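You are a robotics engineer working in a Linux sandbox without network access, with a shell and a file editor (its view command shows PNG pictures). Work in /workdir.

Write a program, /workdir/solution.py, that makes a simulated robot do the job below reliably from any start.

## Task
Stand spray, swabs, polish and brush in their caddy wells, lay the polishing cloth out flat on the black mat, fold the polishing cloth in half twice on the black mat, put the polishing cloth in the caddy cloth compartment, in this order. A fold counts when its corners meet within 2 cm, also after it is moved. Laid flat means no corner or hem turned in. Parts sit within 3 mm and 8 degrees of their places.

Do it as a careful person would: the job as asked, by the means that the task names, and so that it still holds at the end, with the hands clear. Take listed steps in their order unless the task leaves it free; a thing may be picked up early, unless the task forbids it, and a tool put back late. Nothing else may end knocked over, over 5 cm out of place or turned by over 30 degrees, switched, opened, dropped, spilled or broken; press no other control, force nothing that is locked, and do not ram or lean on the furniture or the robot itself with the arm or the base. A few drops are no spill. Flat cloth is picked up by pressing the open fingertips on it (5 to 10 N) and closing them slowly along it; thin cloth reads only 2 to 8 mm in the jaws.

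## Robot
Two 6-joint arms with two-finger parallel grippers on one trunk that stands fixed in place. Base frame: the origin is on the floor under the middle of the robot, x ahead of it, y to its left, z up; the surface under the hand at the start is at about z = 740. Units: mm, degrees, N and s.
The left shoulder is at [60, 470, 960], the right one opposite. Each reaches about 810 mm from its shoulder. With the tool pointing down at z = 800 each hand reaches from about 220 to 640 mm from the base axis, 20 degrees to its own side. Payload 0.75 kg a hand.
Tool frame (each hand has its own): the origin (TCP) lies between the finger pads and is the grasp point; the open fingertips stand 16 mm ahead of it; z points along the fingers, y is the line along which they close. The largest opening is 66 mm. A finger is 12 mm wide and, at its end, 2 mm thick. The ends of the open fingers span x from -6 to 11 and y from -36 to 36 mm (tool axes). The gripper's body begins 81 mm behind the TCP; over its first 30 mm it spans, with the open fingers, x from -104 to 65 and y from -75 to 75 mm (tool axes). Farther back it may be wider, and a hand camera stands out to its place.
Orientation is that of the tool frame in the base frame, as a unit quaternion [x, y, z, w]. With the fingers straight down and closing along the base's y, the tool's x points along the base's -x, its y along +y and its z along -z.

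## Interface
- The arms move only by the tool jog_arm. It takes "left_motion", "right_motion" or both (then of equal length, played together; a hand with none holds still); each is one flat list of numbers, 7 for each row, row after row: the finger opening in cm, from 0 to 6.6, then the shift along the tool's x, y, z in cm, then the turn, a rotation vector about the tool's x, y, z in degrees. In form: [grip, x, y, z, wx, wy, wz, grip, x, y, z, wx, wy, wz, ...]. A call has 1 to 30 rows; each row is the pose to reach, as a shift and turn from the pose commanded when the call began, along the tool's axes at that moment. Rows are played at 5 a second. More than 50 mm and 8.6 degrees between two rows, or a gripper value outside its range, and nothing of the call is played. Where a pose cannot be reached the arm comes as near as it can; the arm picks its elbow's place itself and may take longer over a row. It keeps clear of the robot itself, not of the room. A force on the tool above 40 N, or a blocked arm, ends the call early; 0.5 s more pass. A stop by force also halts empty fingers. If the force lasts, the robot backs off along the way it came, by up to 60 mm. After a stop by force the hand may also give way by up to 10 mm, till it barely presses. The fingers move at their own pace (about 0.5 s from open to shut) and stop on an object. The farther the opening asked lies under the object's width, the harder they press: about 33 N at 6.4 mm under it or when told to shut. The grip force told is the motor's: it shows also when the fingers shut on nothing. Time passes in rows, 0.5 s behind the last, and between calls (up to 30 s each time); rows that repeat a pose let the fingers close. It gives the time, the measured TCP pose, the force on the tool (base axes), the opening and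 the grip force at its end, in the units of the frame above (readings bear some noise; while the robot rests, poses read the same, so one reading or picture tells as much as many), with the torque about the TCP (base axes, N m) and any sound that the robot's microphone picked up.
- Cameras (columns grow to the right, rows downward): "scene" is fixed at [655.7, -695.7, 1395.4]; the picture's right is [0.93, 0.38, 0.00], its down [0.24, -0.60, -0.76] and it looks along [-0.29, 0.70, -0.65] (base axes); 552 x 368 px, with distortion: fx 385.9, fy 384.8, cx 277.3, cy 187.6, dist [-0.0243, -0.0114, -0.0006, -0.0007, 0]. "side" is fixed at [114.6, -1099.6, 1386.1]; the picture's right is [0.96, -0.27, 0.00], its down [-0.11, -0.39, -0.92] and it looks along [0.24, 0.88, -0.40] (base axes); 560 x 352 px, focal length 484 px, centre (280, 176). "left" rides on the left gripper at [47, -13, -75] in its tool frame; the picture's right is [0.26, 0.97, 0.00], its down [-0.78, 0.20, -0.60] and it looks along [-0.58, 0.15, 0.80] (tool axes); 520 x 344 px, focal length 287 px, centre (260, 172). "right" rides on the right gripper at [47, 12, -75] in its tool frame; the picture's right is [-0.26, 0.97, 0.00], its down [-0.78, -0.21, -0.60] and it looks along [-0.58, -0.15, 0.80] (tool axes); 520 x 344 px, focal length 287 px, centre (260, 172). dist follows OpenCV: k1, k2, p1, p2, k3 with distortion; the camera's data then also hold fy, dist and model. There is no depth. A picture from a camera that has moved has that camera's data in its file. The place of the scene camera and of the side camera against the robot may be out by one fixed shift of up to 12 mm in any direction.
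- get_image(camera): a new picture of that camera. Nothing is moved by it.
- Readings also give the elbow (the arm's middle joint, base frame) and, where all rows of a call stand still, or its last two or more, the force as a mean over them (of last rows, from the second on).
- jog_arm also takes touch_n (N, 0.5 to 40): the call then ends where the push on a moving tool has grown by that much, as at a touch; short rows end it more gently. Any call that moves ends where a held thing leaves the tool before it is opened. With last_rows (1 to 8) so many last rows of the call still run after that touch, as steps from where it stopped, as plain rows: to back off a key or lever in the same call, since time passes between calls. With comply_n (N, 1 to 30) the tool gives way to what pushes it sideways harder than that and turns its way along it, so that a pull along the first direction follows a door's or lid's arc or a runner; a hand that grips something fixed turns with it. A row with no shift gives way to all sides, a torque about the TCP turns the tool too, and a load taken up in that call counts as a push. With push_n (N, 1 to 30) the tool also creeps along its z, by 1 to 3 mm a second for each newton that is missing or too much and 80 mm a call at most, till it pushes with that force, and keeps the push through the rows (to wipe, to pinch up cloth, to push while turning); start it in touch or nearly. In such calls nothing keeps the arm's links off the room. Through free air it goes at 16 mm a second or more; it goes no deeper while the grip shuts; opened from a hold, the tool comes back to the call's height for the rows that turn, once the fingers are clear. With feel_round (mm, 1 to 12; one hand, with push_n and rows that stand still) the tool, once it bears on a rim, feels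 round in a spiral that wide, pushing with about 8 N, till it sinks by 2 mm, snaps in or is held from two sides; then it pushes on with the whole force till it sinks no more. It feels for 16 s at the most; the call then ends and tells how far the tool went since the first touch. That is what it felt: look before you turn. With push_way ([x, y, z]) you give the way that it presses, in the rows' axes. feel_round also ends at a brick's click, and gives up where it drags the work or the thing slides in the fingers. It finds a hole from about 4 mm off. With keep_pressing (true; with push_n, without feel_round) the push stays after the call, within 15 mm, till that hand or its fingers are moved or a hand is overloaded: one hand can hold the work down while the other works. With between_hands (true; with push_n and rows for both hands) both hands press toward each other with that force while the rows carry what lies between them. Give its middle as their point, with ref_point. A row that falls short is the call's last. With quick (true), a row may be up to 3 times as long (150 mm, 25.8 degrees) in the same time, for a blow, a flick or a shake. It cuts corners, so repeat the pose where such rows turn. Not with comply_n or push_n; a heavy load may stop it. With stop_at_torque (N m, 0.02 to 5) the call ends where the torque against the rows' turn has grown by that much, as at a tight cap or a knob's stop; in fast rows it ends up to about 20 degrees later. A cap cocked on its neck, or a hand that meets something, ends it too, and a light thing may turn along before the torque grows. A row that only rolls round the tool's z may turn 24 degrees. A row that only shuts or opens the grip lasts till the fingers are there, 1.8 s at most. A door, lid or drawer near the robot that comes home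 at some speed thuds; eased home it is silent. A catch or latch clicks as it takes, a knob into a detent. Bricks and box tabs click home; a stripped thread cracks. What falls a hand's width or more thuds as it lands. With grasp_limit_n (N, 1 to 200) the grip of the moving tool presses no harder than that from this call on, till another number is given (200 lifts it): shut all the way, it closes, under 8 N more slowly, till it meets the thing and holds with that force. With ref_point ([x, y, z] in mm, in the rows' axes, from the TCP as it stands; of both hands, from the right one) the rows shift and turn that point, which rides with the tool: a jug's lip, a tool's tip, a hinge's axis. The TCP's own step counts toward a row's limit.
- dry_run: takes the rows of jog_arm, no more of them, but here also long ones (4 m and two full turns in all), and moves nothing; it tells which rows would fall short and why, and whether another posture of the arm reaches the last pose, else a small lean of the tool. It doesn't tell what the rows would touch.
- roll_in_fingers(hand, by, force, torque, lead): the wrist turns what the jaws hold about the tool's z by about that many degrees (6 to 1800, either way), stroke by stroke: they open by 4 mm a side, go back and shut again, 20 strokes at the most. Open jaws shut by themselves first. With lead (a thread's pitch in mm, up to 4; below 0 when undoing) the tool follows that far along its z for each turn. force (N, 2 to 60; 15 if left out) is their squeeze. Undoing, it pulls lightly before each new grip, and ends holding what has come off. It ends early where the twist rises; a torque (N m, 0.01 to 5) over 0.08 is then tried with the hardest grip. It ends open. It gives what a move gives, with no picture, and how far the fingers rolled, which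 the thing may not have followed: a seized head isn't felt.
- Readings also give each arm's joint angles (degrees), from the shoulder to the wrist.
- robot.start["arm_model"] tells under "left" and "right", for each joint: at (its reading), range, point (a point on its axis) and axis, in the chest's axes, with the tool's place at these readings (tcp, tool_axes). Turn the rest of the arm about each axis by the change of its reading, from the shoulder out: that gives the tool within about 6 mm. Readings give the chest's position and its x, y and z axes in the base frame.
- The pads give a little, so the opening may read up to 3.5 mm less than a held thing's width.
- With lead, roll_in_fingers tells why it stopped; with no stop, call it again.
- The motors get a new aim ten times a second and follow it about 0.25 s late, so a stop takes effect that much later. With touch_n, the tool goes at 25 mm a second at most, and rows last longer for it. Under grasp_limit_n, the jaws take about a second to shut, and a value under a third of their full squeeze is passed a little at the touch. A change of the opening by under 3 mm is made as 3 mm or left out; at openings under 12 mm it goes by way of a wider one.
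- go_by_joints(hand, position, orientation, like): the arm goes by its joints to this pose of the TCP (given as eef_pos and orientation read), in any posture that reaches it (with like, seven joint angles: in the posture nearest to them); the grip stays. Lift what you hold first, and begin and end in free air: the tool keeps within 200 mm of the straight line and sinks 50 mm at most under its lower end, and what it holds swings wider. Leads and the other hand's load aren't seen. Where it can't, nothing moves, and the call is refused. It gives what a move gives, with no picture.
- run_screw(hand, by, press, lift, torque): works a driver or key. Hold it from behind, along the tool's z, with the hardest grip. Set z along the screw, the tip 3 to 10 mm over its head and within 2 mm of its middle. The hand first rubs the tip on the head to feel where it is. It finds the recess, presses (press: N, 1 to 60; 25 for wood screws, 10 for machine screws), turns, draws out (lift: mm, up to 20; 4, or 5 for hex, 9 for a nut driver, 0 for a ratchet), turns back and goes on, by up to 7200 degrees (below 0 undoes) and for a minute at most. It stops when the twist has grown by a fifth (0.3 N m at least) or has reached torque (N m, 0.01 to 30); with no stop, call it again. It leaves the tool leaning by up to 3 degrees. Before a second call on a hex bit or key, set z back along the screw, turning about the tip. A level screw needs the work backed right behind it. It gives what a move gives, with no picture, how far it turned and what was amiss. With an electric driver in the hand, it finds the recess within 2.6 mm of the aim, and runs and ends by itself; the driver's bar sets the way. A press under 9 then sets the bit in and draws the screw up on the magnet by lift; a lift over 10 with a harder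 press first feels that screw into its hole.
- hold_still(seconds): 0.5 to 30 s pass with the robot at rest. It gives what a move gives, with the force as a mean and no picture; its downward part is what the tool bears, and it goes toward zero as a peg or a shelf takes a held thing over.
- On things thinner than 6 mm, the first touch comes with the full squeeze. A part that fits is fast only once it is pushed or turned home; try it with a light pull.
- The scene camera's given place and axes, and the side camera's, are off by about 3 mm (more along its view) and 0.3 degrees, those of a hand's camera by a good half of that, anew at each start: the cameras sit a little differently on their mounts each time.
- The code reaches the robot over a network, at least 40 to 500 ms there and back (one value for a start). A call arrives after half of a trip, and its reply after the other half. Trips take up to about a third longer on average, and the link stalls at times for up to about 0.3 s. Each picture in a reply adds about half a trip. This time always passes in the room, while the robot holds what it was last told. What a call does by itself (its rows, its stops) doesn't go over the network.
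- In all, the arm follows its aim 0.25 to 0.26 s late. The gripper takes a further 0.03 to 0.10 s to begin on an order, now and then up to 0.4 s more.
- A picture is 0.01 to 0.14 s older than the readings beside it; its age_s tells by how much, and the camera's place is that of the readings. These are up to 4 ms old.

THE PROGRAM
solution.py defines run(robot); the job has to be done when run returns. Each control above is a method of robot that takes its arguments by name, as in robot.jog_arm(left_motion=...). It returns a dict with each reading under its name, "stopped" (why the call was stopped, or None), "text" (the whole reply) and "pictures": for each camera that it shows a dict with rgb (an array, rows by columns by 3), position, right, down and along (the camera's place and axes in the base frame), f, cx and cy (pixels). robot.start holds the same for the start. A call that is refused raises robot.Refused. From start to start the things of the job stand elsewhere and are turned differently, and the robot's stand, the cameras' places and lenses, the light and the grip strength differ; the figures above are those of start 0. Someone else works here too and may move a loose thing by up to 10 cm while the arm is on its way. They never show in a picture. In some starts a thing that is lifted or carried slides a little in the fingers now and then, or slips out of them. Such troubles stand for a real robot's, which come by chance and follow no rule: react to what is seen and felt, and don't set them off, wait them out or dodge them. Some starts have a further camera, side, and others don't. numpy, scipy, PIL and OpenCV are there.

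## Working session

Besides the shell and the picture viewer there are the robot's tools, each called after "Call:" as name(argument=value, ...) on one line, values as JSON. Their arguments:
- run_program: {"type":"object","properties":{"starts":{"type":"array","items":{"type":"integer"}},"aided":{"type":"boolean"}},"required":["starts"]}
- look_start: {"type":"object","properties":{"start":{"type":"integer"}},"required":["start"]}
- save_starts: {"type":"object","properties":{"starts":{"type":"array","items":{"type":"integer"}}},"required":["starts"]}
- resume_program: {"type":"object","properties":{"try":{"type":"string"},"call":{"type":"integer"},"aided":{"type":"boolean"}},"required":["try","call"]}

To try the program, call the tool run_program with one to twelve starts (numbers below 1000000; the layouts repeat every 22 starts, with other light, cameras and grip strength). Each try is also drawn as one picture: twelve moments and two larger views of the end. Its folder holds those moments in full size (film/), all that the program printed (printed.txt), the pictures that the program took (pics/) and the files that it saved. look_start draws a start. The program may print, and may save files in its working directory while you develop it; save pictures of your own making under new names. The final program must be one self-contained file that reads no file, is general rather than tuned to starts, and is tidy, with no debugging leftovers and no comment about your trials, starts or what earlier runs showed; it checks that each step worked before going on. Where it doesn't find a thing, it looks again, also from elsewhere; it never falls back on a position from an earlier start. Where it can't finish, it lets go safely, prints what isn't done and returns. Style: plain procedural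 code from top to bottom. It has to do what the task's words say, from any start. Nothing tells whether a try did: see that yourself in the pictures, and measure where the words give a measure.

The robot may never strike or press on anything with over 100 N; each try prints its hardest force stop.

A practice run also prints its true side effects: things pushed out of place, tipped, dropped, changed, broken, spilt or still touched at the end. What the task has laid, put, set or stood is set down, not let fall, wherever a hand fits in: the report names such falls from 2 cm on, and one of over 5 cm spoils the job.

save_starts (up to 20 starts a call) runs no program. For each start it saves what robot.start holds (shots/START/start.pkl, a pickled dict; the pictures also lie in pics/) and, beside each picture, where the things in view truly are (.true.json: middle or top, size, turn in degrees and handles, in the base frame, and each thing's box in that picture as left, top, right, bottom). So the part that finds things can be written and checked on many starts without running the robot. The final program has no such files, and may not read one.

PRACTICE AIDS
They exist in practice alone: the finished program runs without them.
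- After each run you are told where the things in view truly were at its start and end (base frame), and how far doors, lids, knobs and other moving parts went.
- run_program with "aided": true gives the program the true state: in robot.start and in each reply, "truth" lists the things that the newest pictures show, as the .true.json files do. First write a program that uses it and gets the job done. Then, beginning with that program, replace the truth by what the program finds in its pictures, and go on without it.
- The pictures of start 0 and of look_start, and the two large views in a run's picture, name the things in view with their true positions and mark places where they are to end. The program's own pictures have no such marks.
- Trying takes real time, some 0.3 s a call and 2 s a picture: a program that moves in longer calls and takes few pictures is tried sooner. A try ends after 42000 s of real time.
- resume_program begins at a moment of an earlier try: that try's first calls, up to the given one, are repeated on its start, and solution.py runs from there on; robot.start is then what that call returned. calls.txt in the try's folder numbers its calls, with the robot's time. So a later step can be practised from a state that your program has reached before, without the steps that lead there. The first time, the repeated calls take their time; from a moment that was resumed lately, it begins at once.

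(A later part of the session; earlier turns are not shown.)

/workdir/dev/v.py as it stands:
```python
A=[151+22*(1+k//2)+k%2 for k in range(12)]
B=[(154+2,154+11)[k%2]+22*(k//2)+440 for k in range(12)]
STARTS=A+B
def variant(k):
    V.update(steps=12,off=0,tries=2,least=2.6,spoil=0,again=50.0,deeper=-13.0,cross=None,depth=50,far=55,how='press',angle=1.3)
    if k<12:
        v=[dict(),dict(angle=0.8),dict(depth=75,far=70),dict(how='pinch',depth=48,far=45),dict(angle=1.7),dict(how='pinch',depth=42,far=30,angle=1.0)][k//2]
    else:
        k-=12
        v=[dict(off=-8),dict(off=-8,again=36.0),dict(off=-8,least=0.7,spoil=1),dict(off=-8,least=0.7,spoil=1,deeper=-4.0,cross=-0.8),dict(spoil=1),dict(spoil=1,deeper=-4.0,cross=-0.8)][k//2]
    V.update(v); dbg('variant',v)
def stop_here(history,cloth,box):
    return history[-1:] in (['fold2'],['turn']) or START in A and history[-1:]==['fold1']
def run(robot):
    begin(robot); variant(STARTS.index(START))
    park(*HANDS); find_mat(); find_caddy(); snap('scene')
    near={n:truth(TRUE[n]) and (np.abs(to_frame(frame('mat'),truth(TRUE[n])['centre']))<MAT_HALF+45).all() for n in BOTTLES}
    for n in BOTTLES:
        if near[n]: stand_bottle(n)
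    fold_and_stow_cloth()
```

```bash
cd /workdir; cat src/d_cloth.py src/z_main.py
```

```text
# ---------------------------------------------------------------- spreading the cloth

# distance from the end, height and roll of the hands while they lay down what hangs from them
SPREAD_PATH = ((360, 285, 0), (265, 230, 0), (75, 45, 0), (0, 28, 0))
HALF_PATH = ((205, 160, 0), (145, 125, 0.2), (35, 25, 0.4), (0, 18, 0.6))
QUARTER_PATH = ((190, 155, 0.7), (145, 115, 0.7), (90, 68, 0.7), (35, 25, 0.5), (0, 18, 0.5))
HEM, INSET, ALONG_HEM = 5.0, 23.0, 8.0
ASKEW, BACKWARDS = 0.52, 3.17


def on_mat(x, y):
    """The place x behind the nearest line of the mat on which the hands work, and y left of its middle."""
    return from_frame(frame("mat"), (max(20 - MAT_HALF[0], 242 - frame("mat")[0]) + x, y))


def best_y():
    """How far left of the mat's middle both hands work best, with the fingers clear of the caddy."""
    return np.clip(-40 - frame("mat")[1], -25, 10)


def within_reach(hand, xy):
    outward = xy - SHOULDER[hand][:2]
    return xy - unit(outward) * max(norm(outward) - 565, 0)


def lies_on_mat(cloth):
    return (np.abs(to_frame(frame("mat"), cloth.edge)) < MAT_HALF + 4).all()


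def hem_end(corner, sign):
    """A corner as the end of the hem that leaves it anticlockwise (1) or clockwise (-1).

    Gives the point, and the headings along that hem and across it.
    """
    return corner.point, corner.bisector - sign * np.pi / 4, corner.bisector + sign * np.pi / 4


def pinch_place(point, along, across):
    """Where to pinch beside the end of a hem, and the yaws that close across the hem."""
    return point + ALONG_HEM * direction(along) + INSET * direction(across), [along, along + np.pi]


def pull(cloth, corner, end):
    """Draws a corner over the mat to the place end; tells whether a hand could reach it."""
    for hand, sign in product(("right", "left"), (1, -1)):
        goal = within_reach(hand, end)
        turn = np.clip(0.7 * wrap(frame("mat")[2] - 0.9 - corner.bisector), -0.8, 0.8)
        grips = best_grips({hand: grip_options(hand, *pinch_place(*hem_end(corner, sign)), turn, goal)})
        if grips:
            if pinch(cloth, grips, 35.0, 45, thickest=9):
                ends = {hand: (goal, grips[hand][1] + turn, 0.0)}
                carry([(between(grips, ends, share), 25, 0) for share in (0.3, 0.6, 1)], None, 100)
                smooth_out(ends, hem_end(corner, sign)[2] + turn)
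            S.pulled = goal
            return True
    return False


def unroll(cloth, corner, hem):
    """Draws the cloth from a blunt tip towards the heading way, so that a corner rolled under there comes out.

    Tells whether a hand could reach it.
    """
    way = hem + V["angle"]
    xy, shift = corner.point + V["depth"] * direction(hem + 0.85), at(V["far"] * direction(way), 0)
    for hand in sorted(HANDS, key=lambda hand: norm(xy - SHOULDER[hand][:2])):
        if V["how"] == "pinch":
            grips = best_grips({hand: grip_options(hand, xy, [way + np.pi / 2, way - np.pi / 2])})
            if grips and pinch(cloth, grips, 35.0, 90, thickest=9):
                carry([(shifted(grips, -0.3 * shift[:2]), 62, 0)], None, 60)
                dbg("TRY lifted", mism())
                carry([(shifted(grips, shift[:2]), 25, 0)], None, 40)
                let_go(shifted(grips, shift[:2]), way + np.pi)
        elif grips := best_grips({hand: grip_options(hand, xy, [heading(xy - SHOULDER[hand][:2])])}):
            stroke(cloth, grips, {hand: shift})
        if grips:
            return True
    return False


def make_hold(score, places, length, facing, crosswise=None, thickest=9.0):
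    """Two places to lift the cloth by, anticlockwise, with the promise of laying it flat and the length between them.

    crosswise is the added cost of closing along the hem rather than across it; None rules that out.
    """
    crosswise = 0.4 if crosswise is None and not facing else crosswise
    return SimpleNamespace(score=score, places=places, length=length, facing=facing, crosswise=crosswise,
                           thickest=thickest)


def spread(cloth, hold, goal=None):
    """Lifts the cloth at two places and lays it out on the mat; returns the step's name, or None if out of reach.

    A hem that faces the robot stays on its side. Otherwise the hands go away from the robot, so that the
    corners that hang lowest come to lie where they are best reached.
    """
    yaw = frame("mat")[2] + (0 if hold.facing else 0.15)
    middle = on_mat(25, best_y()) if hold.facing else on_mat(max(275, 545 - on_mat(0, 0)[0]), best_y() + 20)
    middle, yaw = goal or (middle, yaw)
    for hands in (HANDS,) if hold.facing else (HANDS[::-1], HANDS):
        places, options, turns, corners = dict(zip(hands, hold.places)), {}, {}, {}
        if abs(wrap(heading(places["left"][0] - places["right"][0]) - np.pi / 2)) > 1.75:
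            continue
        for hand in HANDS:
            point, along, across = places[hand]
            corners[hand] = middle + SIGN[hand] * hold.length / 2 * direction(yaw + np.pi / 2)
            turns[hand] = wrap(yaw - SIGN[hand] * np.pi / 2 - along)
            options[hand] = grip_options(hand, *pinch_place(point, along, across), turns[hand], corners[hand])
            if hold.crosswise is not None:
                options[hand] += [(cost + hold.crosswise, grip) for cost, grip in
                                  grip_options(hand, *pinch_place(point, across, along), turns[hand], corners[hand])]
        grips = best_grips(options, 23.0, (160, 285))
        if grips:
            S.held = [grip[0] for grip in grips.values()]
            if not pinch(cloth, grips, 35.0, 45, thickest=hold.thickest):
                return "miss"
            ends = {hand: (from_frame(np.r_[corners[hand], turns[hand]], xy - places[hand][0]), start + turns[hand], 0)
                    for hand, (xy, start, _) in grips.items()}
            level = best_grips({hand: grip_options(hand, xy, [end]) for hand, (xy, end, _) in ends.items()})
            way = yaw if hold.facing else yaw + np.pi
            drag_lay(grips, level or ends, way, SPREAD_PATH)
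            if level:
                smooth_out(level, way)
            else:
                let_go(ends, yaw, roll=0.0)
            S.held = list(corners.values())
            return "spread" if hold.facing else "turn"
    return None


def find_holds(cloth, corners):
    """Pairs of places at which two hands might lift the cloth.

    Best are both ends of a hem, then a corner and a place along its hem, then any two tips far apart.
    """
    holds, count = [], len(cloth.edge)

    def add(weights, score, places, length):
        holds.extend(make_hold(weight * score, places, length, facing) for weight, facing in zip(weights, (True, False)))

    for a, b in permutations(corners, 2):
        arc, chord, places = (b.index - a.index) % count, norm(a.point - b.point), [hem_end(a, 1), hem_end(b, -1)]
        hem = np.exp(-((arc - SIDE + 8) / 40) ** 2) * ramp(chord, 130, 245) ** 2 * ramp(chord, SIDE + 20, SIDE + 8)
        add((1.6, 0.6), hem * a.quality * b.quality, places, SIDE - 3)
        if arc < count / 2 and chord > 180:
            add((0.006, 0.02), (chord / SIDE) ** 2 * (0.5 + a.quality + b.quality), places, min(chord - 15, 335))
    for corner, sign, arc in product(corners, (1, -1), range(280, 160, -22)):
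        run = cloth.edge[(corner.index + sign * np.arange(arc)) % count]
        along = heading(run[-30] - run[-1])
        place = (run[-1], along, along - sign * np.pi / 2)
        innermost = pinch_place(*place)[0] + 16 * direction(place[2])
        if cv2.pointPolygonTest(cloth.edge.astype(np.float32), tuple(innermost), True) > 4:
            score = corner.quality * (arc / 280) ** 2 * ramp(norm(run[-1] - run[0]) / arc, 0.88, 0.97)
            add((0.07, 0.25), score, [hem_end(corner, sign), place][::sign], arc)
    return [hold for hold in holds if hold.score > 0.001]


def side_hold(cloth, box, side, score, facing, deeper=0.0, **options):
    """A hold at the ends of the straight part of the outline's near (0) or far (2) side, or that much deeper."""
    along = heading(box.corners[side] - box.corners[side - 1])
    across = along + np.pi / 2
    run, off = to_frame(np.r_[box.corners[side], along], cloth.edge).T
    first, last = (cloth.edge[(sign * run - 4 * np.abs(off)).argmax()] + deeper * direction(across) for sign in (-1, 1))
    places = [(first, along, across), (last, along + np.pi, across)]
    return make_hold(score, places, min(norm(last - first), SIDE) - 3, facing, **options)


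def near_side_whole(box, most):
    return box.sides[::2].min() > SIDE - 18 and max(box.hollow, *box.dents[::3]) < most


def open_up(cloth, box, history, last, dice):
    """Takes one step with a cloth that does not lie flat; returns its name.

    The places that were held last count for less, as they did not lead to a flat cloth. A turn has
    brought fresh corners near, so the next step spreads the cloth from there.
    """
    corners = find_corners(cloth)
    for corner in corners:
        fresh = min([ramp(norm(corner.point - xy), 40, 100) for xy in S.held], default=1)
        corner.blunt = corner.quality < 0.72
        corner.quality = (corner.quality + 0.05) * (0.3 + 0.7 * fresh) * dice.uniform(0.8, 1)
    corners.sort(key=lambda corner: -corner.quality)
    S.held = []
    dbg("corners", [(c.point, round(c.quality, 2), true_corner(c.point)) for c in corners if c.quality > 0.1 or true_corner(c.point)])
    for corner in [] if last else corners:
        end = on_mat(55, min(to_frame(frame("mat"), corner.point)[1] + 140, 120))
        inward = cloth.middle - corner.point
        if inward[0] > max(0.65 * norm(inward), 55) and pull(cloth, corner, end):
            return "pull"
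    if last in ("pull", "unroll") and history.count("unroll") < 2:
        pulled = min(corners, key=lambda corner: norm(corner.point - S.pulled))
        for corner in corners:
            if abs((pulled.index - corner.index) % len(cloth.edge) - SIDE + 15) < 35:
                if corner.blunt and unroll(cloth, corner, heading(pulled.point - corner.point)):
                    return "unroll"
                break
    holds = find_holds(cloth, corners)
    if last == "turn" and cloth.share > 0.6:
        holds.append(side_hold(cloth, box, 0, 0.08, True))
    elif last in ("draw", "iron") and cloth.share > 0.85:
        holds.append(side_hold(cloth, box, 0, 9, near_side_whole(box, 13) and dice.random() < 0.7))
    holds.sort(key=lambda hold: -hold.score * (0.02 if last == "turn" and not hold.facing else 1))
    for rank, hold in enumerate(holds):
        labels = [true_corner(place[0]) for place in hold.places]
        if step := spread(cloth, hold):
            dbg("hold", rank, hold.score, int(hold.length), labels)
            return step
    if any(pull(cloth, corner, on_mat(100, 0) + 0.3 * (corner.point - cloth.middle)) for corner in corners):
        return "pull"
    raise Unfinished("the cloth lies out of reach")


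def draw_flat(cloth, box):
    """Draws the cloth away by its far corners, which unrolls the near hem; tells whether there was room for it."""
    _, right, left, _ = box.corners
    along = unit(left - right)
    away = np.array([along[1], -along[0]])
    depth, side = to_frame(np.r_[(left + right) / 2, heading(away)], cloth.edge).T
    near = (depth < -SIDE / 2) & (cloth.inward @ away > 0.6)
    distance = np.clip(2 * (SIDE + depth[near].max()) + 20, 40, 110) if near.any() else 110
    x, y = to_frame(frame("mat"), (left + right) / 2)
    x = next(x for x in np.arange(min(x + distance, MAT_HALF[0] - 70), -400, -4)
             if norm(from_frame(frame("mat"), (x - SIDE / 2, best_y() + SIDE / 2)) - SHOULDER["left"][:2]) < 626)
    distance = x - to_frame(frame("mat"), (left + right) / 2)[0]
    y += np.clip(best_y() - y, -distance / 3, distance / 3)
    yaw = heading(away) + np.clip(wrap(frame("mat")[2] - heading(away)), -distance / 600, distance / 600)
    goal, now = np.r_[from_frame(frame("mat"), (x, y)), yaw], np.r_[(left + right) / 2, heading(away)]
    grips, shifts = {}, {}
    for hand, back in product(HANDS, range(110, 10, -8)):
        place = np.array([-back, SIGN[hand] * (norm(left - right) / 2 - 14)])
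        start, end = from_frame(now, place), from_frame(goal, place + [0, SIGN[hand] * (SIDE - norm(left - right)) / 2])
        options = grip_options(hand, end, [heading(end - SHOULDER[hand][:2])])
        if options and options[0][1][2] < 0.65 and reachable(hand, *tip_pose((start, *options[0][1][1:]))):
            grips[hand], shifts[hand] = (start, *options[0][1][1:]), at(end - start, 0)
    dbg("draw_flat", distance, {hand: (to_frame(now, grips[hand][0]), shifts[hand]) for hand in grips})
    if distance < 25 or len(grips) < 2:
        return False
    if stroke(cloth, grips, shifts):
        S.held = [xy + distance * away for xy in S.held]
    return True


def iron(cloth, box, right, stretch):
    """Presses on the ends of the diagonal from the near (0) or far (1) right corner, and draws them apart.

    With stretch this takes out the creases between them; without, it only pulls the cloth square.
    """
    diagonals = norm(box.tips[:2] - box.tips[2:])
    out = unit(box.tips[right + 2] - box.tips[right])
    options = {hand: [] for hand in HANDS}
    for hand, inset in product(HANDS, (9,) if stretch else (9, 25, 45)):
        xy = box.tips[right + 1 + SIGN[hand]] - inset * SIGN[hand] * out
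        end = xy + (20 if stretch else 4) * SIGN[hand] * out
        options[hand] += [(cost + inset, (xy, *grip[1:]))
                          for cost, grip in grip_options(hand, end, [heading(xy - SHOULDER[hand][:2])])[:2]]
    grips = best_grips(options)
    goals = grips and hover(cloth, grips, 0.0, 60)
    if goals:
        ways = {hand: SIGN[hand] * at(out, 0) for hand in HANDS}
        touch_down(goals, 8.0 if stretch else 4.0)
        distance = 22 if stretch else max(diagonals[1 - right] - diagonals[right], 0) / 4 + 1.5
        if stretch:
            move({hand: [(aim(hand)[0] + distance * ways[hand], aim(hand)[1])] for hand in HANDS}, 12)
        else:
            slide({hand: (pose(hand)[0] + distance * ways[hand], None) for hand in HANDS}, ways)
        S.reading = S.robot.hold_still(seconds=2)
        dbg("ironed", right, stretch, mism())
        rise({hand: (p + distance * ways[hand], axes) for hand, (p, axes) in goals.items()}, 28, 20)
        S.ironed.append(right)
    return bool(grips)


def is_flat(cloth, box, slack):
    """No corner or hem is turned in, and no side falls short by more than slack."""
    return (cloth.share > 0.94 and box.hollow < 10 and box.dents.max() < 12 and box.sides.min() > SIDE - slack
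            and lies_on_mat(cloth))


def flatten(cloth, box, history):
    """Takes one step with a cloth that lies nearly flat; returns its name, or None if none is of use."""
    recent = list(takewhile(lambda step: step in ("draw", "iron"), history[::-1]))
    S.ironed = S.ironed if "iron" in recent else []
    far_side_whole = box.sides[1] > SIDE - 28 and box.dents[1:3].max() < (24 if "turn" in history else 12)
    if cloth.share > 0.8 and far_side_whole and not (near_side_whole(box, 9) and lies_on_mat(cloth)):
        if recent.count("draw") < 2 and draw_flat(cloth, box):
            return "draw"
    if cloth.share < 0.92 or box.dents[::3].max() > 14 or box.dents.max() > 24 or recent.count("iron") > 3:
        return None
    diagonals = norm(box.tips[:2] - box.tips[2:])
    slack = (box.sides.min() < SIDE - 14 or box.hollow > 10 or box.dents.max() > 12
             or diagonals.argmin() not in S.ironed and diagonals.min() < SIDE * np.sqrt(2) - 12)
    right = diagonals.argmin()
    if slack and S.ironed.count(right) < 2 and iron(cloth, box, right, True):
        return "iron"
    if np.ptp(diagonals) > 30 and iron(cloth, box, right, False):
        return "iron"
    return None


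# ---------------------------------------------------------------- folding and stowing the cloth

def line_grips(line, insets, end, across_end, stretch=0.0):
    """Grips at the ends of a fold's line (left end first), and the same grips with the line's middle at end."""
    across = heading(line[0] - line[1])
    turn = wrap(across_end - across)
    places = {hand: xy - SIGN[hand] * inset * direction(across) for hand, xy, inset in zip(HANDS, line, insets)}
    span = norm(places["left"] - places["right"]) + stretch
    ends = {hand: end + SIGN[hand] * span / 2 * direction(across_end) for hand in HANDS}
    grips = best_grips({hand: grip_options(hand, places[hand], [across, across + np.pi], turn, ends[hand])
                        for hand in HANDS}, 24.0)
    return grips, grips and {hand: (ends[hand], yaw + turn, lean * (hand == "left"))
                             for hand, (_, yaw, lean) in grips.items()}


def spine_place():
    """The first fold's middle and the heading to its hems: askew, so that both hands reach the next fold's line."""
    way = frame("mat")[2] - ASKEW
    middle = on_mat(np.clip(410 - on_mat(0, 0)[0], 135, 150), np.clip(-50 - frame("mat")[1], -24, -12))
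    return middle - SIDE / 4 * direction(way), way


def fold_first(cloth, box):
    """Lifts the cloth by the middles of its side hems and lays it down doubled; returns the step's name."""
    near_right, far_right, far_left, near_left = box.corners
    end, way = spine_place()
    creased = np.sign(np.mean([(xy - cloth.middle) @ direction(box.yaw) for xy in S.held] or [0]))
    line = [(near + far) / 2 + creased * 0.35 * np.clip(296 - side, 0, 12) * unit(far - near)
            for near, far, side in ((near_left, far_left, box.sides[2]), (near_right, far_right, box.sides[0]))]
    dbg("line", creased, box.sides)
    grips, ends = line_grips(line, (HEM, HEM), end, way + np.pi / 2)
    if not grips:
        return None
    if not pinch(cloth, grips, 34.0, 170):
        return "miss"
    drag_lay(grips, ends, way, HALF_PATH)
    let_go(ends, way, roll=0.6)
    S.held, S.hem_way = [grip[0] for grip in ends.values()], way
    return "fold1"


def lay_again(cloth, box):
    """Lifts the doubled cloth by the ends of its spine and lays it out afresh; returns the step's name."""
    end, way = spine_place()
    hold = side_hold(cloth, box, 0, 9, True, V["deeper"], crosswise=V["cross"])
    hold.length = SIDE - 3 - 18 * (V["cross"] is not None)
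    step = spread(cloth, hold, (end + (V["deeper"] - 8) * direction(way), way))
    if step == "spread":
        S.hem_way, step = way, "again"
    return step


def fold_second(cloth, box):
    """The left hand takes the spine and the right hand both layers of the open edge; returns the step's name."""
    near_right, far_right, far_left, near_left = box.corners
    spine, hem = (near_left + near_right) / 2, (far_left + far_right) / 2 + unit(far_left - far_right)
    end = on_mat(max(150, 400 - on_mat(0, 0)[0]), np.clip(-45 - frame("mat")[1], -60, 80))
    grips, ends = line_grips([spine, hem], (7.0, 17.0), end, BACKWARDS - np.pi / 2, 8.0)
    if not grips:
        return None
    if failure := pinch_both_layers(cloth, grips):
        return failure
    dbg("half", [grip_width(hand) for hand in HANDS], snap("left") and "", mism())
    drag_lay(grips, ends, BACKWARDS, QUARTER_PATH)
    snap("left"); snap("right")
    let_go(ends, BACKWARDS, roll=0.5)
    S.held = [grip[0] for grip in ends.values()]
    return "fold2"


def unfold(cloth, box, folds, misses):
    """Opens the last fold again: spreads the cloth from the free hem of its top layer. Returns the step's name.

    Two layers in the jaws would stay folded, so after such a miss the hands pinch deeper and the other way round.
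    """
    facing = direction(box.yaw)[0] < 0.4
    deeper = 12.5 * ((folds == 2) + 2 * (not facing) + misses)
    hold = side_hold(cloth, box, 2, 9, facing, deeper, crosswise=0.8 * (-1) ** misses,
                     thickest=2.95 if folds == 1 and misses < 2 else 9.0)
    goal = (on_mat(14 + deeper, np.clip(40 - frame("mat")[1], 0, 105)), -0.24) if folds == 2 else None
    step = spread(cloth, hold, goal)
    dbg("TRY unfold", facing, deeper, int(hold.length), step)
    if step == "spread" and folds == 2:
        S.hem_way, step = goal[1] - np.pi / 2, "unfold"
    return step


def trail(points, towards):
    """The headings that a cloth takes up while it is drawn along these points."""
    headings = [towards]
    for step in np.diff(points, axis=0):
        headings.append(headings[-1] + norm(step) / 140 * np.sin(heading(step) - headings[-1]))
    return np.array(headings)


def stow(cloth, box):
    """Takes the folded cloth by its closed corner and draws it over the wall into the compartment."""
    closed, _, loose, _ = box.corners
    towards, final = heading(closed - loose), frame("caddy")[2] + np.pi / 4
    inner, force, height = 30.0, 4.0, 42.0
    opening, inward = inner + 10, -direction(towards)
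    xy = closed + (inner - opening / 2) * inward
    start = closed + inner * inward
    end = from_frame(frame("caddy"), COMPARTMENT + [78, 84] - 0.5 * inner)
    routes = []
    for x, y in product(range(-150, -20, 10), range(-160, -20, 20)):
        via = from_frame(frame("caddy"), (x, y))
        points = np.r_[np.linspace(start, via, 9), np.linspace(via, end, 9)[1:]]
        headings = trail(points, towards)
        routes.append((300 * abs(headings[-1] - final) + norm(via - start) + norm(end - via), points, headings))
    _, points, headings = min(routes, key=lambda route: route[0])
    dbg("route", to_frame(frame("caddy"), points[[0, 8, 16]]).ravel(), np.degrees(headings[[0, 8, 16]] - final))
    grips = best_grips({"left": grip_options("left", xy, [towards - np.pi / 2], final - towards, end)})
    if grips and pinch(cloth, grips, opening, 100, force, 9, at(inward, 0)):
        _, yaw, lean = grips["left"]
        ends = {"left": (end, yaw + final - towards, 0.0)}
        carry([({"left": (point, yaw + now - towards, lean * max(1 - k / 6, 0))}, height, 0.4 * ramp(k, 8, 13))
               for k, (point, now) in enumerate(zip(points, headings))], final, 60)
        dbg("lay", grip_width("left"), mism())
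        let_go(ends, final, 16, 0.4)
    return bool(grips)


def is_half(cloth, box):
    return 0.44 < cloth.share < 0.56 and box.depth < 158 and 280 < box.width < 310 and box.dents.max() < 13


def is_quarter(cloth, box):
    return 0.235 < cloth.share < 0.29 and max(box.depth, box.width) < 164.5 and box.dents[2] < 10 and box.dents.max() < 18


def in_compartment(cloth):
    dbg("in_compartment", to_frame(frame("caddy"), cloth.middle) - COMPARTMENT, (to_frame(frame("caddy"), cloth.edge) - COMPARTMENT).min(0), (to_frame(frame("caddy"), cloth.edge) - COMPARTMENT).max(0))
    return (np.abs(to_frame(frame("caddy"), cloth.middle) - COMPARTMENT) < 45).all()


def fold_and_stow_cloth():
    """Looks at the cloth, takes the step that its shape calls for, and looks again."""
    folds, history, dice = 0, [], np.random.default_rng(0)
    S.held, S.ironed, S.hem_way = [], [], frame("mat")[2] - ASKEW
    for _ in range(V["steps"]):
        park(*HANDS)
        loosen("caddy", 3, 0.02)
        cloth = see_cloth()
        if not cloth:
            raise Unfinished("the cloth was not found")
        folds = min(folds, 0 if cloth.share > 0.7 else 1 if cloth.share > 0.38 else 2)
        box = fit_box(cloth, (frame("mat")[2], S.hem_way, BACKWARDS)[folds])
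        misses = len(list(takewhile(lambda step: step == "miss", history[::-1])))
        last = history[-1 - misses] if len(history) > misses else None
        report(history, cloth, box); checkpoint(str(len(history)), history=history, folds=folds)
        if stop_here(history, cloth, box) or folds == 2 and in_compartment(cloth):
            return
        if last != "turn" and (step := flatten(cloth, box, history)):
            folds = 0
        elif last != "turn" and is_flat(cloth, box, 19) and (step := fold_first(cloth, box)):
            folds = 1
        elif folds and last in ("fold1", "again") and misses < 2 and is_half(cloth, box) and (step := fold_second(cloth, box)):
            folds = 2 if step == "fold2" else 1
            V.update(off=0, tries=2, least=2.6, spoil=0)
        elif last in ("fold2", "stow") and is_quarter(cloth, box) and stow(cloth, box):
            step = "stow"
        elif folds == 1 and (last in ("slip", "unfold") or is_half(cloth, box)) and history.count("again") < 4 and (step := lay_again(cloth, box)):
            pass
        elif folds and misses < 4 and (step := unfold(cloth, box, folds, misses)):
            folds *= step in ("miss", "unfold")
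        else:
            folds, step = 0, open_up(cloth, fit_box(cloth, frame("mat")[2]), history, last, dice)
        history.append(step)
    raise Unfinished("the cloth is not folded and stowed")


# ---------------------------------------------------------------- the job

def set_down():
    """Lowers whatever a hand still holds till it bears on something, and lets go of it."""
    for hand in HANDS:
        if S.opening[hand] < 1 and grip_width(hand) > 0.7:
            creep(hand, at(pose(hand)[0], TABLE + TIP + 8), aim(hand)[1], 6, free_above=np.inf)
            set_grip(hand, min(grip_width(hand) + 22, OPEN))


def run(robot):
    begin(robot); variant(STARTS.index(START))
    try:
        park(*HANDS)
        find_mat()
        find_caddy()
        for name in BOTTLES:
            stand_bottle(name)
        fold_and_stow_cloth()
    except (Unfinished, robot.Refused) as reason:
        set_down()
        undone = [name for name in BOTTLES if name not in S.filled] + ["polishing cloth"]
        print(f"Not done: {', '.join(undone)} ({reason})")
    park(*HANDS)
```

```bash
cd /workdir; cat src/c_hands.py src/c_see.py; cat dev/common.py dev/tail.py dev/b.sh
```

```text
# ---------------------------------------------------------------- handling cloth
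# A grip is the place of the fingertips on the table with the tool's yaw and lean: (xy, yaw, lean).

# balls that enclose a hand: middle in the tool's frame, and radius
HAND_BALLS = np.array([(-80, 0, -112, 30), (0, -40, -95, 34), (0, 40, -95, 34), (45, 0, -85, 20),
                       (0, 0, -150, 45), (0, 0, -200, 45), (0, 0, -40, 26)], float)
PLATFORM_FRONT, PLATFORM_TOP = 173.0, 848.0
SIGN = {"left": 1, "right": -1}
# height of the fingertips when they close on a ridge, and how much higher they move along it
RIDGE, HOP = 15.0, 12.0


def hand_gap(first, second):
    a, b = (p + HAND_BALLS[:, :3] @ axes.T for p, axes in (first, second))
    return (norm(a[:, None] - b) - HAND_BALLS[:, 3] - HAND_BALLS[:, 3:]).min()


def room_between(goals):
    """The free room between the hands at their (position, axes), both truly and as the robot reads them."""
    return min(hand_gap(*goals.values()), hand_gap(*(as_read(hand, *goal) for hand, goal in goals.items())))


def tip_pose(grip, height=0.0):
    """The tool pose whose lowest fingertip edge is this high over the grip's place."""
    xy, yaw, lean = grip
    axes = tool_axes(yaw, lean)
    return at(xy, TABLE + height) - TIP * axes[:, 2] - np.interp(lean, [-0.15, 0.15], [-6, 9]) * axes[:, 0], axes


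def clear_of_room(p, axes, lowest=CADDY_TOP):
    """The hand's body keeps off the robot's platform and the caddy, and elsewhere well above lowest."""
    middles, radii = p + HAND_BALLS[:-1, :3] @ axes.T, HAND_BALLS[:-1, 3:]
    over_caddy = (np.abs(to_frame(frame("caddy"), middles)) < CADDY_HALF + radii).all(1)
    x, _, z = (middles - radii).T
    return (z > np.where(x < PLATFORM_FRONT, PLATFORM_TOP, np.where(over_caddy, CADDY_TOP, lowest) + 12)).all()


def grip_options(hand, xy, yaws, turn=0.0, end=None):
    """The grips at a place that the hand reaches and can then turn on its way to end, each with a cost."""
    outward = heading(xy - SHOULDER[hand][:2])
    later = outward if end is None else heading(end - SHOULDER[hand][:2])
    options = []
    for yaw in outward + wrap(np.asarray(yaws) - outward):
        twist = max(abs(yaw - outward), abs(yaw + turn - later))
        for lean in np.radians(np.arange(-28, 41, 4)) if twist < 2.6 else []:
            poses = [tip_pose((xy, yaw, lean), height) for height in (0, 50)]
            if all(reachable(hand, *goal) for goal in poses) and clear_of_room(*poses[0]):
                options.append((abs(lean) + lean ** 2 + 0.05 * twist ** 2, (xy, yaw, lean)))
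    return sorted(options, key=lambda option: option[0])


def best_grips(options, room=17.0, heights=()):
    """The cheapest grips of one or two hands that leave this room between them, also at these heights, or None."""
    for choice in sorted(product(*options.values()), key=lambda choice: sum(cost for cost, _ in choice)):
        grips = {hand: grip for hand, (_, grip) in zip(options, choice)}
        poses = ({hand: air_pose(hand, grip, height) if height else tip_pose(grip) for hand, grip in grips.items()}
                 for height in (0, *heights))
        if len(grips) == 1 or all(room_between(goals) > room for goals in poses):
            return grips
    return None


def tipped(axes, way, angle):
    """Tips the fingers towards the heading way."""
    return rot(angle * np.array([np.sin(way), -np.cos(way), 0])) @ axes


def air_pose(hand, grip, height, way=None, roll=0.0):
    """Holds the fingertips over a grip's place, tipped towards the heading way by roll, or as reach demands."""
    p, axes = tip_pose(grip, height)
    tip, outward = p + TIP * axes[:, 2], heading(p - SHOULDER[hand])
    way = outward if way is None else way
    limits = -0.6, max(0.6, roll + 0.1)
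    tips = (tipped(tipped(axes, way, np.clip(angle, *limits)), outward, abs(angle - np.clip(angle, *limits)))
            for angle in sorted(np.arange(-1.48, 1.5, 0.04), key=lambda angle: abs(angle - roll)))
    poses = ((tip - TIP * option[:, 2], option) for option in tips)
    return next((goal for goal in poses if reachable(hand, *goal) and (height > 60 or clear_of_room(*goal, TABLE))), (p, axes))


def shifted(grips, shift):
    return {hand: (xy + shift, yaw, lean) for hand, (xy, yaw, lean) in grips.items()}


def between(first, last, share):
    """Grips part of the way from first to last; the line between two hands turns rather than shortens."""
    middles = [np.mean([grip[0] for grip in grips.values()], 0) for grips in (first, last)]
    grips = {}
    for hand in first:
        a, b = first[hand][0] - middles[0], last[hand][0] - middles[1]
        arm = direction(heading(a) + share * wrap(heading(b) - heading(a))) * (norm(a) + share * (norm(b) - norm(a)))
        grips[hand] = (middles[0] + share * (middles[1] - middles[0]) + arm,
                       *(u + share * (v - u) for u, v in zip(first[hand][1:], last[hand][1:])))
    return grips


def lower(goals, slope=UP):
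    """Takes the hands down a slope to their (position, axes) while working off the sideways error."""
    drop = max(pose(hand)[0][2] - goal[0][2] for hand, goal in goals.items())
    for height in np.linspace(drop, 0, int(max(drop, 0) / 7) + 2)[1:]:
        for hand in goals:
            rebase(hand, 0.7, 0.4)
        move({hand: [(p + height * slope, axes)] for hand, (p, axes) in goals.items()}, 45 * norm(slope))


def press(hand, force):
    """Presses the fingertips down; they stay pressed until the hand is moved."""
    play({hand: [(*aim(hand), S.opening[hand])] * 10}, push_n=force,
         push_way=[float(v) for v in -S.command[hand][1][2]])


def work_fingers(hands, opening, force, anchor=np.zeros(3)):
    """Slowly takes the pressing fingertips to an opening; the finger on the side of anchor stays where it is."""
    for _ in range(3):
        count = int(max(abs(grip_width(hand) - opening) for hand in hands) / 4.5) + 2
        rows = {hand: [(aim(hand)[0] + anchor * (grip_width(hand) - width) / 2, aim(hand)[1], width)
                       for width in [*np.linspace(grip_width(hand), opening, count)[1:], opening]] for hand in hands}
        if not play(rows, **({"push_n": force} if force else {})):
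            break


def hover(cloth, grips, opening, radius):
    """Brings the fingertips over their places, after a look at the outline within a radius of each.

    Returns the poses just above the cloth, or None if it is no longer there.
    """
    move({hand: [air_pose(hand, grip, 170), air_pose(hand, grip, 115)] for hand, grip in grips.items()},
         openings={hand: opening for hand in grips})
    shifts = {hand: sight_shift(look(hand), cloth, grip[0], radius) for hand, grip in grips.items()}
    dbg("shifts", shifts)
    if any(shift is None for shift in shifts.values()):
        return None
    goals = {hand: tip_pose((xy + shifts[hand], yaw, lean), 6) for hand, (xy, yaw, lean) in grips.items()}
    move({hand: [(p + 35 * UP, axes)] for hand, (p, axes) in goals.items()})
    return goals


def touch_down(goals, force):
    lower(goals)
    for hand in goals if force else []:
        press(hand, force)
    dbg("pressed", {hand: (pose(hand)[0] - goals[hand][0], S.opening[hand] and snap(hand) and "") for hand in goals})


def rise(goals, height, speed=40.0):
    """Lifts pressing hands off the table, to this height above their (position, axes)."""
    move({hand: [(aim(hand)[0] + height * UP, aim(hand)[1])] for hand in goals}, speed)
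    for hand in goals:
        rebase(hand, 0.8, 0.3)
    move({hand: [(p + height * UP, axes)] for hand, (p, axes) in goals.items()}, speed)


def put_back(goals, opening):
    """Sets down what the fingers have caught, and spreads it out again."""
    lower(goals)
    work_fingers(goals, 16.0, 0)
    for hand in goals:
        press(hand, 6.0)
    work_fingers(goals, opening, 6.0)
    rise(goals, 28)


def pinch(cloth, grips, opening, radius, force=7.0, thickest=5.0, anchor=np.zeros(3)):
    """Presses the open fingertips on the cloth and closes them along it; tells whether every hand holds it."""
    def holds(most):
        return all(0.7 < grip_width(hand) < most for hand in grips)

    goals = hover(cloth, grips, opening, radius)
    if not goals:
        return False
    touch_down(goals, force)
    work_fingers(grips, 0.0, force, anchor)
    goals = {hand: (p + anchor * opening / 2, axes) for hand, (p, axes) in goals.items()}
    if max(map(grip_width, grips)) > thickest:
        dbg("thick", [grip_width(hand) for hand in grips])
        play({hand: [(*aim(hand), 0.0)] * 10 for hand in grips})
    dbg("shut", [grip_width(hand) for hand in grips])
    if holds(thickest + 1):
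        rise(goals, 28)
    if holds(thickest):
        return True
    dbg("TRY put back", [grip_width(hand) for hand in grips], mism())
    put_back(goals, opening + 10)
    return False


def plan_ridge(first, last):
    """The left hand's pose over its grip first that lets the right hand come nearest, and that one's grips up to last."""
    (spine, left_yaw, _), (hem, yaw, _) = first, last
    way = at(unit(hem - spine), 0)
    tip = at(spine, TABLE + 28) + 3 * way
    leaned = [rot(roll * way) @ tipped(tool_axes(left_yaw), heading(way), angle)
              for roll, angle in product((0, 0.15, -0.15, 0.3), np.arange(0.8, 0.2, -0.04))]
    raised = [(tip - TIP * axes[:, 2], axes) for axes in leaned]
    raised = [goal for goal in raised if reachable("left", *goal) and clear_of_room(*goal, TABLE)]

    def beside(lefts, xy):
        return next(((left, grip) for (_, grip), left in product(grip_options("right", xy, [yaw]), lefts)
                     if room_between({"left": left, "right": tip_pose(grip, RIDGE + HOP)}) > 22), None)

    for xy in np.linspace(spine + 40 * way[:2], hem, 16):
        if choice := beside(raised, xy):
            return choice[0], [found[1] for xy in np.linspace(xy, hem, 4)[:-1] if (found := beside(choice[:1], xy))] + [last]
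    return tip_pose(first, 28), [last]


def pinch_spine(goal, outward):
    """The left hand pinches a fold; where it gets the top layer alone, it tries again wider and farther out."""
    p, axes = goal
    for opening, shift in ((35.0, V["off"]), (V["again"], 3))[:V["tries"]]:
        left = {"left": (p + shift * outward, axes)}
        go("left", left["left"][0] + 28 * UP, axes, 80, opening)
        touch_down(left, 6.0)
        work_fingers(left, 0.0, 6.0)
        dbg("shut", grip_width("left"), mism())
        if V["least"] < grip_width("left") < 9.5:
            rise(left, 22)
            return True
        put_back(left, opening + 6)
    return False


def walk_ridge(stations):
    """The right hand closes on a ridge at each of these grips in turn; tells whether it ends up holding two layers.

    A thicker reading shows that a layer has buckled beside the ridge.
    """
    p, axes = tip_pose(stations[0], RIDGE + HOP + 2)
    go("right", p - 26 * axes[:, 2], axes, 80, 40.0)
    for grip in stations:
        right, last = {"right": tip_pose(grip, RIDGE)}, grip is stations[-1]
        go("right", *tip_pose(grip, RIDGE + HOP + 2), 60)
        lower(right)
        settle(right)
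        dbg("air", pose("right")[0] - right["right"][0], snap("right") and "")
        work_fingers(right, 0.0 if last else 3.0, 0)
        dbg("step", grip_width("right"), snap("right") and "", mism())
        buckled = grip_width("right") > 4.9 or last and V["spoil"]
        if last and not buckled and grip_width("right") > 2.8:
            return True
        rise(right, HOP)
        work_fingers(right, 40.0, 0)
        if buckled:
            break
    go("right", *tip_pose(stations[-1], 55), 60)
    return False


def pinch_both_layers(cloth, grips):
    """The left hand lifts a spine into a ridge, and the right hand carries this on, pinch by pinch, to the open edge.

    So both layers bend at the same place. Returns None if both hands hold, else the kind of failure.
    """
    goals = hover(cloth, grips, 35.0, 170)
    if not goals:
        return "miss"
    seen = {hand: shifted(grips, (goals[hand][0] - tip_pose(grips[hand])[0])[:2])[hand] for hand in HANDS}
    way = at(unit(seen["right"][0] - seen["left"][0]), 0)
    raised, stations = plan_ridge(*seen.values())
    go("right", aim("right")[0] + 25 * way + 10 * UP)
    if not pinch_spine(goals["left"], -way):
        return "miss"
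    go("left", *raised, 40)
    settle({"left": raised}, 2.5, 2)
    dbg("TRY tip", int(np.degrees(np.arccos(-raised[1][2, 2]))), [int(norm(xy - seen["left"][0])) for xy, _, lean in stations], mism())
    if walk_ridge(stations):
        return None
    put_back({"left": goals["left"]}, 62.0)
    return "slip"


def stroke(cloth, grips, shifts):
    """Presses the shut fingertips on the cloth and draws it along by each hand's shift; tells whether it was there."""
    goals = hover(cloth, grips, 0.0, 80)
    if goals:
        touch_down(goals, 4.0)
        move({hand: [(aim(hand)[0] + shifts[hand], aim(hand)[1])] for hand in goals}, 30)
        rise({hand: (p + shifts[hand], axes) for hand, (p, axes) in goals.items()}, 28, 20)
    return bool(goals)


def slide(goals, ways):
    """Slides the pressing fingertips along level ways until they have truly got to their (position, axes)."""
    for _ in range(6):
        gaps = {hand: max((p - pose(hand)[0]) @ ways[hand], 0) for hand, (p, _) in goals.items()}
        if max(gaps.values()) < 1.2:
            break
        move({hand: [(aim(hand)[0] + gap * ways[hand], aim(hand)[1])] for hand, gap in gaps.items()}, 15)


def carry(stations, way, speed):
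    """Takes the holding hands through stations of (grips, height, roll towards the heading way)."""
    move({hand: [air_pose(hand, grips[hand], height, way, roll) for grips, height, roll in stations]
          for hand in stations[0][0]}, speed)
    for hand in stations[0][0]:
        rebase(hand, 0.5, 0.3)


def drag_lay(grips, ends, way, path):
    """Lifts pinched cloth till it hangs, and lays it out behind the hands as they come back against the heading way.

    The path holds their distances from the ends, their heights and their rolls.
    """
    reach, top, _ = path[0]
    above = shifted(ends, min(reach, 210) * direction(way))
    carry([(grips, top / 2, 0), (grips, top, 0)], way, 90)
    carry([(between(grips, above, share), top, 0) for share in (0.25, 0.5, 0.75, 1)], way, 90)
    for index, (distance, height, roll) in enumerate(path):
        distance = next((d for d in range(distance, distance - 60, -10) if all(
            reachable(hand, *air_pose(hand, grip, height, way)) for hand, grip in shifted(ends, d * direction(way)).items())), distance)
        carry([(shifted(ends, distance * direction(way)), height, roll)], way, 80)
        if index == 0:
            S.reading = S.robot.hold_still(seconds=1)
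        if index in (0, len(path) - 1): dbg("hang" if index == 0 else "lay", [grip_width(hand) for hand in grips], mism(way))


def let_go(ends, way, height=7.0, roll=0.35):
    """Lowers the pinched cloth, opens the fingers and draws them back."""
    goals = {hand: air_pose(hand, grip, height, way, roll) for hand, grip in ends.items()}
    lower(goals)
    work_fingers(ends, 24.0, 0)
    backs = {hand: 30 * axes[:, 2] * reachable(hand, p - 20 * axes[:, 2], axes) for hand, (p, axes) in goals.items()}
    move({hand: [(at(p - backs[hand], p[2] + 42), axes)] for hand, (p, axes) in goals.items()}, 60)


def smooth_out(ends, inward):
    """Sets a pinched hem down and spreads it out.

    The fingertips land moving towards the heading inward, so that the hem stays behind instead of turning under.
    """
    sweep = 14 * at(direction(inward), 0)
    goals = {hand: tip_pose(grip, 5.0) for hand, grip in shifted(ends, sweep[:2]).items()}
    lower(goals, UP - sweep / 22)
    work_fingers(ends, 16.0, 0)
    for hand in ends:
        press(hand, 6.0)
    dbg("down", mism())
    work_fingers(ends, 56.0, 6.0)
    rise(goals, 50, 80)


# ---------------------------------------------------------------- seeing the cloth

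SIDE = 298.0
CELL = 1.5


def cloth_colour(view):
    """How much each pixel looks like the light blue cloth, also where it has a pale sheen or is overexposed."""
    r, g, b = np.moveaxis(view.rgb / view.light[..., None], -1, 0)
    blue = np.maximum(ramp(b - r, 0.12, 0.42), ramp(b - r, 0.1, 0.2) * ramp(view.light, 150, 190))
    glare = ramp(view.raw[..., 2] * 1.0, 235, 250) * ramp(view.raw[..., 1] * 1.0 - view.raw[..., 0], 10, 25)
    return np.maximum(blue * ramp(b - g, -0.05, 0.05) * ramp(g - r, 0.03, 0.13), glare)


def cloth_layers(views, xy, z):
    """For each view, how cloth-coloured these points look; nan where it does not see them."""
    layers = []
    for view in views:
        pixels = project(view, at(xy, z))
        layers.append(np.where(sample(view.free, pixels) > 0.99, sample(cloth_colour(view), pixels), np.nan))
    return np.array(layers)


def map_cloth(views, z=TABLE + 2):
    """The anticlockwise outline, in steps of 1 mm, of what all views show as cloth at this height, or None."""
    grid = table_grid(frame("mat")[:2] + [20, 60], (380, 440), CELL)
    shown = (np.nan_to_num(np.fmin.reduce(cloth_layers(views, grid, z))) > 0.5).astype(np.uint8)
    for operation, size in ((cv2.MORPH_OPEN, 3), (cv2.MORPH_CLOSE, 5)):
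        shown = cv2.morphologyEx(shown, operation, np.ones((size, size), np.uint8))
    contours = cv2.findContours(shown, cv2.RETR_EXTERNAL, cv2.CHAIN_APPROX_NONE)[0]
    contour = max(contours, key=cv2.contourArea, default=None)
    if contour is None or cv2.contourArea(contour) * CELL ** 2 < 3000:
        return None
    edge = gaussian_filter1d(grid[contour[:, 0, 1], contour[:, 0, 0]], 1.2, axis=0, mode="wrap")
    if cv2.contourArea(edge.astype(np.float32), True) < 0:
        edge = edge[::-1]
    length = np.r_[0, np.cumsum(norm(np.diff(edge, axis=0)))]
    edge = np.stack([np.interp(np.arange(length[-1]), length, column) for column in edge.T], -1)
    inward = unit(np.roll(edge, -2, 0) - np.roll(edge, 2, 0))[:, ::-1] * [-1, 1]
    edge -= CELL / 2 * inward
    moments = cv2.moments(edge.astype(np.float32))
    unseen = np.isnan(cloth_layers(views, edge - 5 * inward, z)).all(0)
    return SimpleNamespace(views=views, edge=edge, inward=inward, unseen=edge[unseen], share=moments["m00"] / SIDE ** 2,
                           middle=np.array([moments["m10"], moments["m01"]]) / moments["m00"])


def see_cloth():
    """Maps the cloth with both hands' cameras, and looks again where its outline leaves their sight."""
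    cloth = map_cloth([snap("scene")])
    guess, spread, views = cloth.middle if cloth else frame("mat")[:2], 70.0, []
    for _ in range(3):
        for hand in HANDS:
            across = direction(heading(guess - SHOULDER[hand][:2]) + np.pi / 2)
            for shift in (-spread, spread):
                views.append(calibrate(snap_at(hand, at(guess + shift * across, TABLE), 400, row=0.05)))
            park(hand)
        cloth = map_cloth(views)
        if cloth and len(cloth.unseen) < 8:
            break
        guess, spread = (cloth.unseen.mean(0), spread) if cloth else (frame("mat")[:2], 2 * spread)
    return cloth


def sight_shift(view, cloth, point, radius):
    """How far the outline round a point lies from where it was mapped; None if it is no longer there."""
    near = norm(cloth.edge - point) < radius
    lines = cloth.edge[near, None] + cloth.inward[near, None] * np.arange(-11.75, 12, 0.5)[:, None]
    profiles = cloth_layers([view], lines, TABLE + 2)[0]
    seen = np.isfinite(profiles).all(1)
    found = seen & (profiles[:, :3].mean(1) < 0.3) & (profiles[:, -3:].mean(1) > 0.7)
    dbg("sight_shift", view.name, near.sum(), seen.sum(), found.sum())
    if found.sum() < 0.3 * seen.sum():
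        return None
    normals, depths = cloth.inward[near][found], 12 - 0.5 * (profiles[found] > 0.5).sum(1)
    return np.linalg.solve(normals.T @ normals + 8 * np.eye(2), normals.T @ depths)


def fit_line(points):
    """A point on the line through these points, and its direction from the first to the last."""
    middle = points.mean(0)
    along = np.linalg.svd(points - middle, full_matrices=False)[2][0]
    return middle, along * np.sign(along @ (points[-1] - points[0]))


def crossing(first, second):
    (a, u), (b, v) = first, second
    return a + u * np.linalg.lstsq(np.c_[u, -v], b - a, rcond=None)[0][0]


def fit_box(cloth, way):
    """The outline as a four-sided figure, seen along about the heading way.

    Gives the least rectangle's yaw, depth and width; the corners (near right, far right, far left, near left),
    the outline's tips next to them, how far these fall short and the distance from each tip to the next;
    and the depth of the outline's deepest hollow.
    """
    middle, _, angle = cv2.minAreaRect(cloth.edge.astype(np.float32))
    yaw = way + wrap(4 * (np.radians(angle) - way)) / 4
    local = to_frame(np.r_[middle, yaw], cloth.edge)
    half = np.abs(local).max(0)
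    nearest = np.c_[half + local, half - local].argmin(1)
    lines = []
    for side in range(4):
        points = cloth.edge[nearest == side]
        kept = points if len(points) > 20 else cloth.edge
        for _ in range(4):
            a, u = fit_line(kept)
            off = np.abs((kept - a) @ [u[1], -u[0]])
            kept = kept[off <= np.percentile(off, 88)]
        lines.append((a, u))
    corners = np.array([crossing(lines[side], lines[(side + 1) % 4]) for side in range(4)])
    tips = cloth.edge[(cloth.edge @ direction(yaw + np.radians([-135, -45, 45, 135]))).argmax(0)]
    hull = cv2.convexHull(cloth.edge.astype(np.float32))
    return SimpleNamespace(yaw=yaw, depth=2 * half[0], width=2 * half[1], corners=corners, tips=tips,
                           dents=norm(cloth.edge[:, None] - corners).min(0), sides=norm(np.roll(tips, -1, 0) - tips),
                           hollow=max(cv2.pointPolygonTest(hull, tuple(point), True) for point in cloth.edge[::3]))


def find_corners(cloth):
    """The points of the outline, each with how much it looks like one of the cloth's own corners lying flat."""
    edge, count = cloth.edge, len(cloth.edge)
    ahead, behind = unit(np.roll(edge, -18, 0) - edge), unit(edge - np.roll(edge, 18, 0))
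    bend = np.arctan2(behind[:, 0] * ahead[:, 1] - behind[:, 1] * ahead[:, 0], (ahead * behind).sum(1))
    disc = table_grid((0, 0), (12, 12), 1.0).reshape(-1, 2)
    disc = disc[norm(disc) < 12]
    corners = []
    for i in np.flatnonzero((bend > 0.45) & (bend == maximum_filter1d(bend, 31, mode="wrap"))):
        lines = [fit_line(edge[(i + sign * np.arange(5, 26)) % count]) for sign in (1, -1)]
        point = crossing(*lines) if norm(crossing(*lines) - edge[i]) < 10 else edge[i]
        angle, bisector = np.arccos(np.clip(lines[0][1] @ lines[1][1], -1, 1)), unit(lines[0][1] + lines[1][1])
        inside = unit(disc) @ bisector > np.cos(angle / 2)
        wrong = np.abs(cloth_layers(cloth.views, point + disc, TABLE + 2) - inside).mean(1)
        wrong = wrong[np.isfinite(wrong)].mean() if np.isfinite(wrong).any() else 0.2
        quality = 1 / (1 + ((angle - np.pi / 2) / 0.35) ** 2) / (1 + (wrong / 0.1) ** 3)
        corners.append(SimpleNamespace(index=i, point=point, bisector=heading(bisector), quality=quality))
    return corners


import os
START=int(os.getcwd().split('start')[-1].split('_')[0]) if 'start' in os.getcwd() else 0
V={}
def mism(way=None):
    snap('scene'); t=truth('polishing')
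    if not t: return ''
    c=np.array(t['own_corners']); d=lambda i,j:int(norm(c[i]-c[j]))
    out='D%d,%d,%d,%d,%d,%d top%d'%(d(0,3),d(1,2),d(0,1),d(3,2),d(0,2),d(1,3),t['top_z']-740)
    if way is not None:
        l=np.c_[to_frame(np.r_[c[:,:2].mean(0),way],c),c[:,2]-740]; out+=' '+''.join('(%d,%d,%d)'%tuple(np.round(p)) for p in l)
    return out
def true_corner(p,r=25):
    t=truth('polishing')
    if not t: return ''
    d=norm(np.array(t['own_corners'])[:,:2]-p); return 'c%d:%d'%(d.argmin(),d.min()) if d.min()<r else ''
def report(history,cloth,box):
    I=lambda v:','.join('%d'%round(x) for x in v); m=mism(box.yaw if cloth.share<0.56 and history[-1:] and history[-1][:4] in('fold','stow') else None); t=truth('polishing')
    dbg('SEE',(history or ['-'])[-1],'s%.2f'%cloth.share,'%dx%d'%(box.depth,box.width),'S'+I(box.sides),'d'+I(box.dents),'h%d'%box.hollow,'o%.2f'%t['lies_open'] if t else '',m,'|',np.degrees(box.yaw),to_frame(frame('mat'),cloth.middle),tcloth())
def local(xy,way):
    snap('scene'); t=truth('polishing')
    if not t: return ''
    c=np.array(t['own_corners']); return ''.join('(%d,%d,%d)'%tuple(np.round(p)) for p in np.c_[to_frame(np.r_[xy,way],c),c[:,2]-740])
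def stop_here(*a): return False

# ================= development harness
import pickle as _pickle, traceback as _tb, time as _time
np.set_printoptions(precision=1, suppress=True, linewidth=220)
_LOG = []; _OUT = []
def dbg(*a):
    s = f"[{len(_LOG)} t{S.reading['time_s']:.0f}] " + " ".join(f"{x:.2f}" if isinstance(x, (float, np.floating)) else str(x) for x in a)
    _OUT.append(s)
    if getattr(S, 'echo', False): print(s)
def truth(name):
    for t in getattr(S, 'truth', []):
        if t['name'].startswith(name): return t
def tcloth():
    t = truth('polishing')
    return (np.array(t['own_corners']).astype(int).tolist(), t['lies_open'], t['top_z']) if t else None
TRUE = {'spray': 'spray', 'swabs': 'swab', 'polish': 'polish b', 'brush': 'lens'}
def checkpoint(name, **extra):
    dbg('CHECKPOINT', name); _pickle.dump(({k: v for k, v in vars(S).items() if k not in ('robot', 'views')}, extra), open(f'cp_{name}.pkl', 'wb'))
def restore(robot, path):
    st, extra = _pickle.load(open('/workdir/runs/' + path, 'rb')); vars(S).update(st); S.robot = robot; return extra
class _Proxy:
    def __init__(self, robot):
        self._r = robot; self.start = robot.start; self.Refused = robot.Refused
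        S.truth = robot.start.get('truth', [])
    def __getattr__(self, name):
        def call(**kw):
            r = getattr(self._r, name)(**kw)
            if 'truth' in r: S.truth = r['truth']
            slim = dict(r); slim['pictures'] = {k: {a: b for a, b in p.items() if a != 'rgb'} for k, p in r.get('pictures', {}).items()}
            if name != 'dry_run':
                _LOG.append((name, kw, slim))
                extra = [l for l in r.get('text', '').split('\n') if l and not l.startswith(('left_', 'right_', 'chest', 'time_s', 'taken', 'stops so far', 'stopped in', 'left joints', 'right joints'))]
                if extra or r.get('stopped'): dbg('   REPLY', r.get('stopped'), extra)
            return r
        return call
_run = run
def run(robot):
    t0 = _time.time()
    try: _run(_Proxy(robot))
    except Exception:
        _OUT.append(_tb.format_exc()); print(_tb.format_exc()[-60:])
    finally:
        _OUT.append(f'real {_time.time() - t0:.0f}')
        _pickle.dump((robot.start, _LOG, {k: v for k, v in vars(S).items() if k not in ('robot', 'views')}), open('log.pkl', 'wb')); open('dbg.txt', 'w').write('\n'.join(_OUT) + '\n')
cd /workdir; dev/build.sh src/a_core.py src/b_bottles.py src/c_see.py src/c_hands.py src/d_cloth.py src/z_main.py dev/common.py ${1:-dev/v.py}
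```

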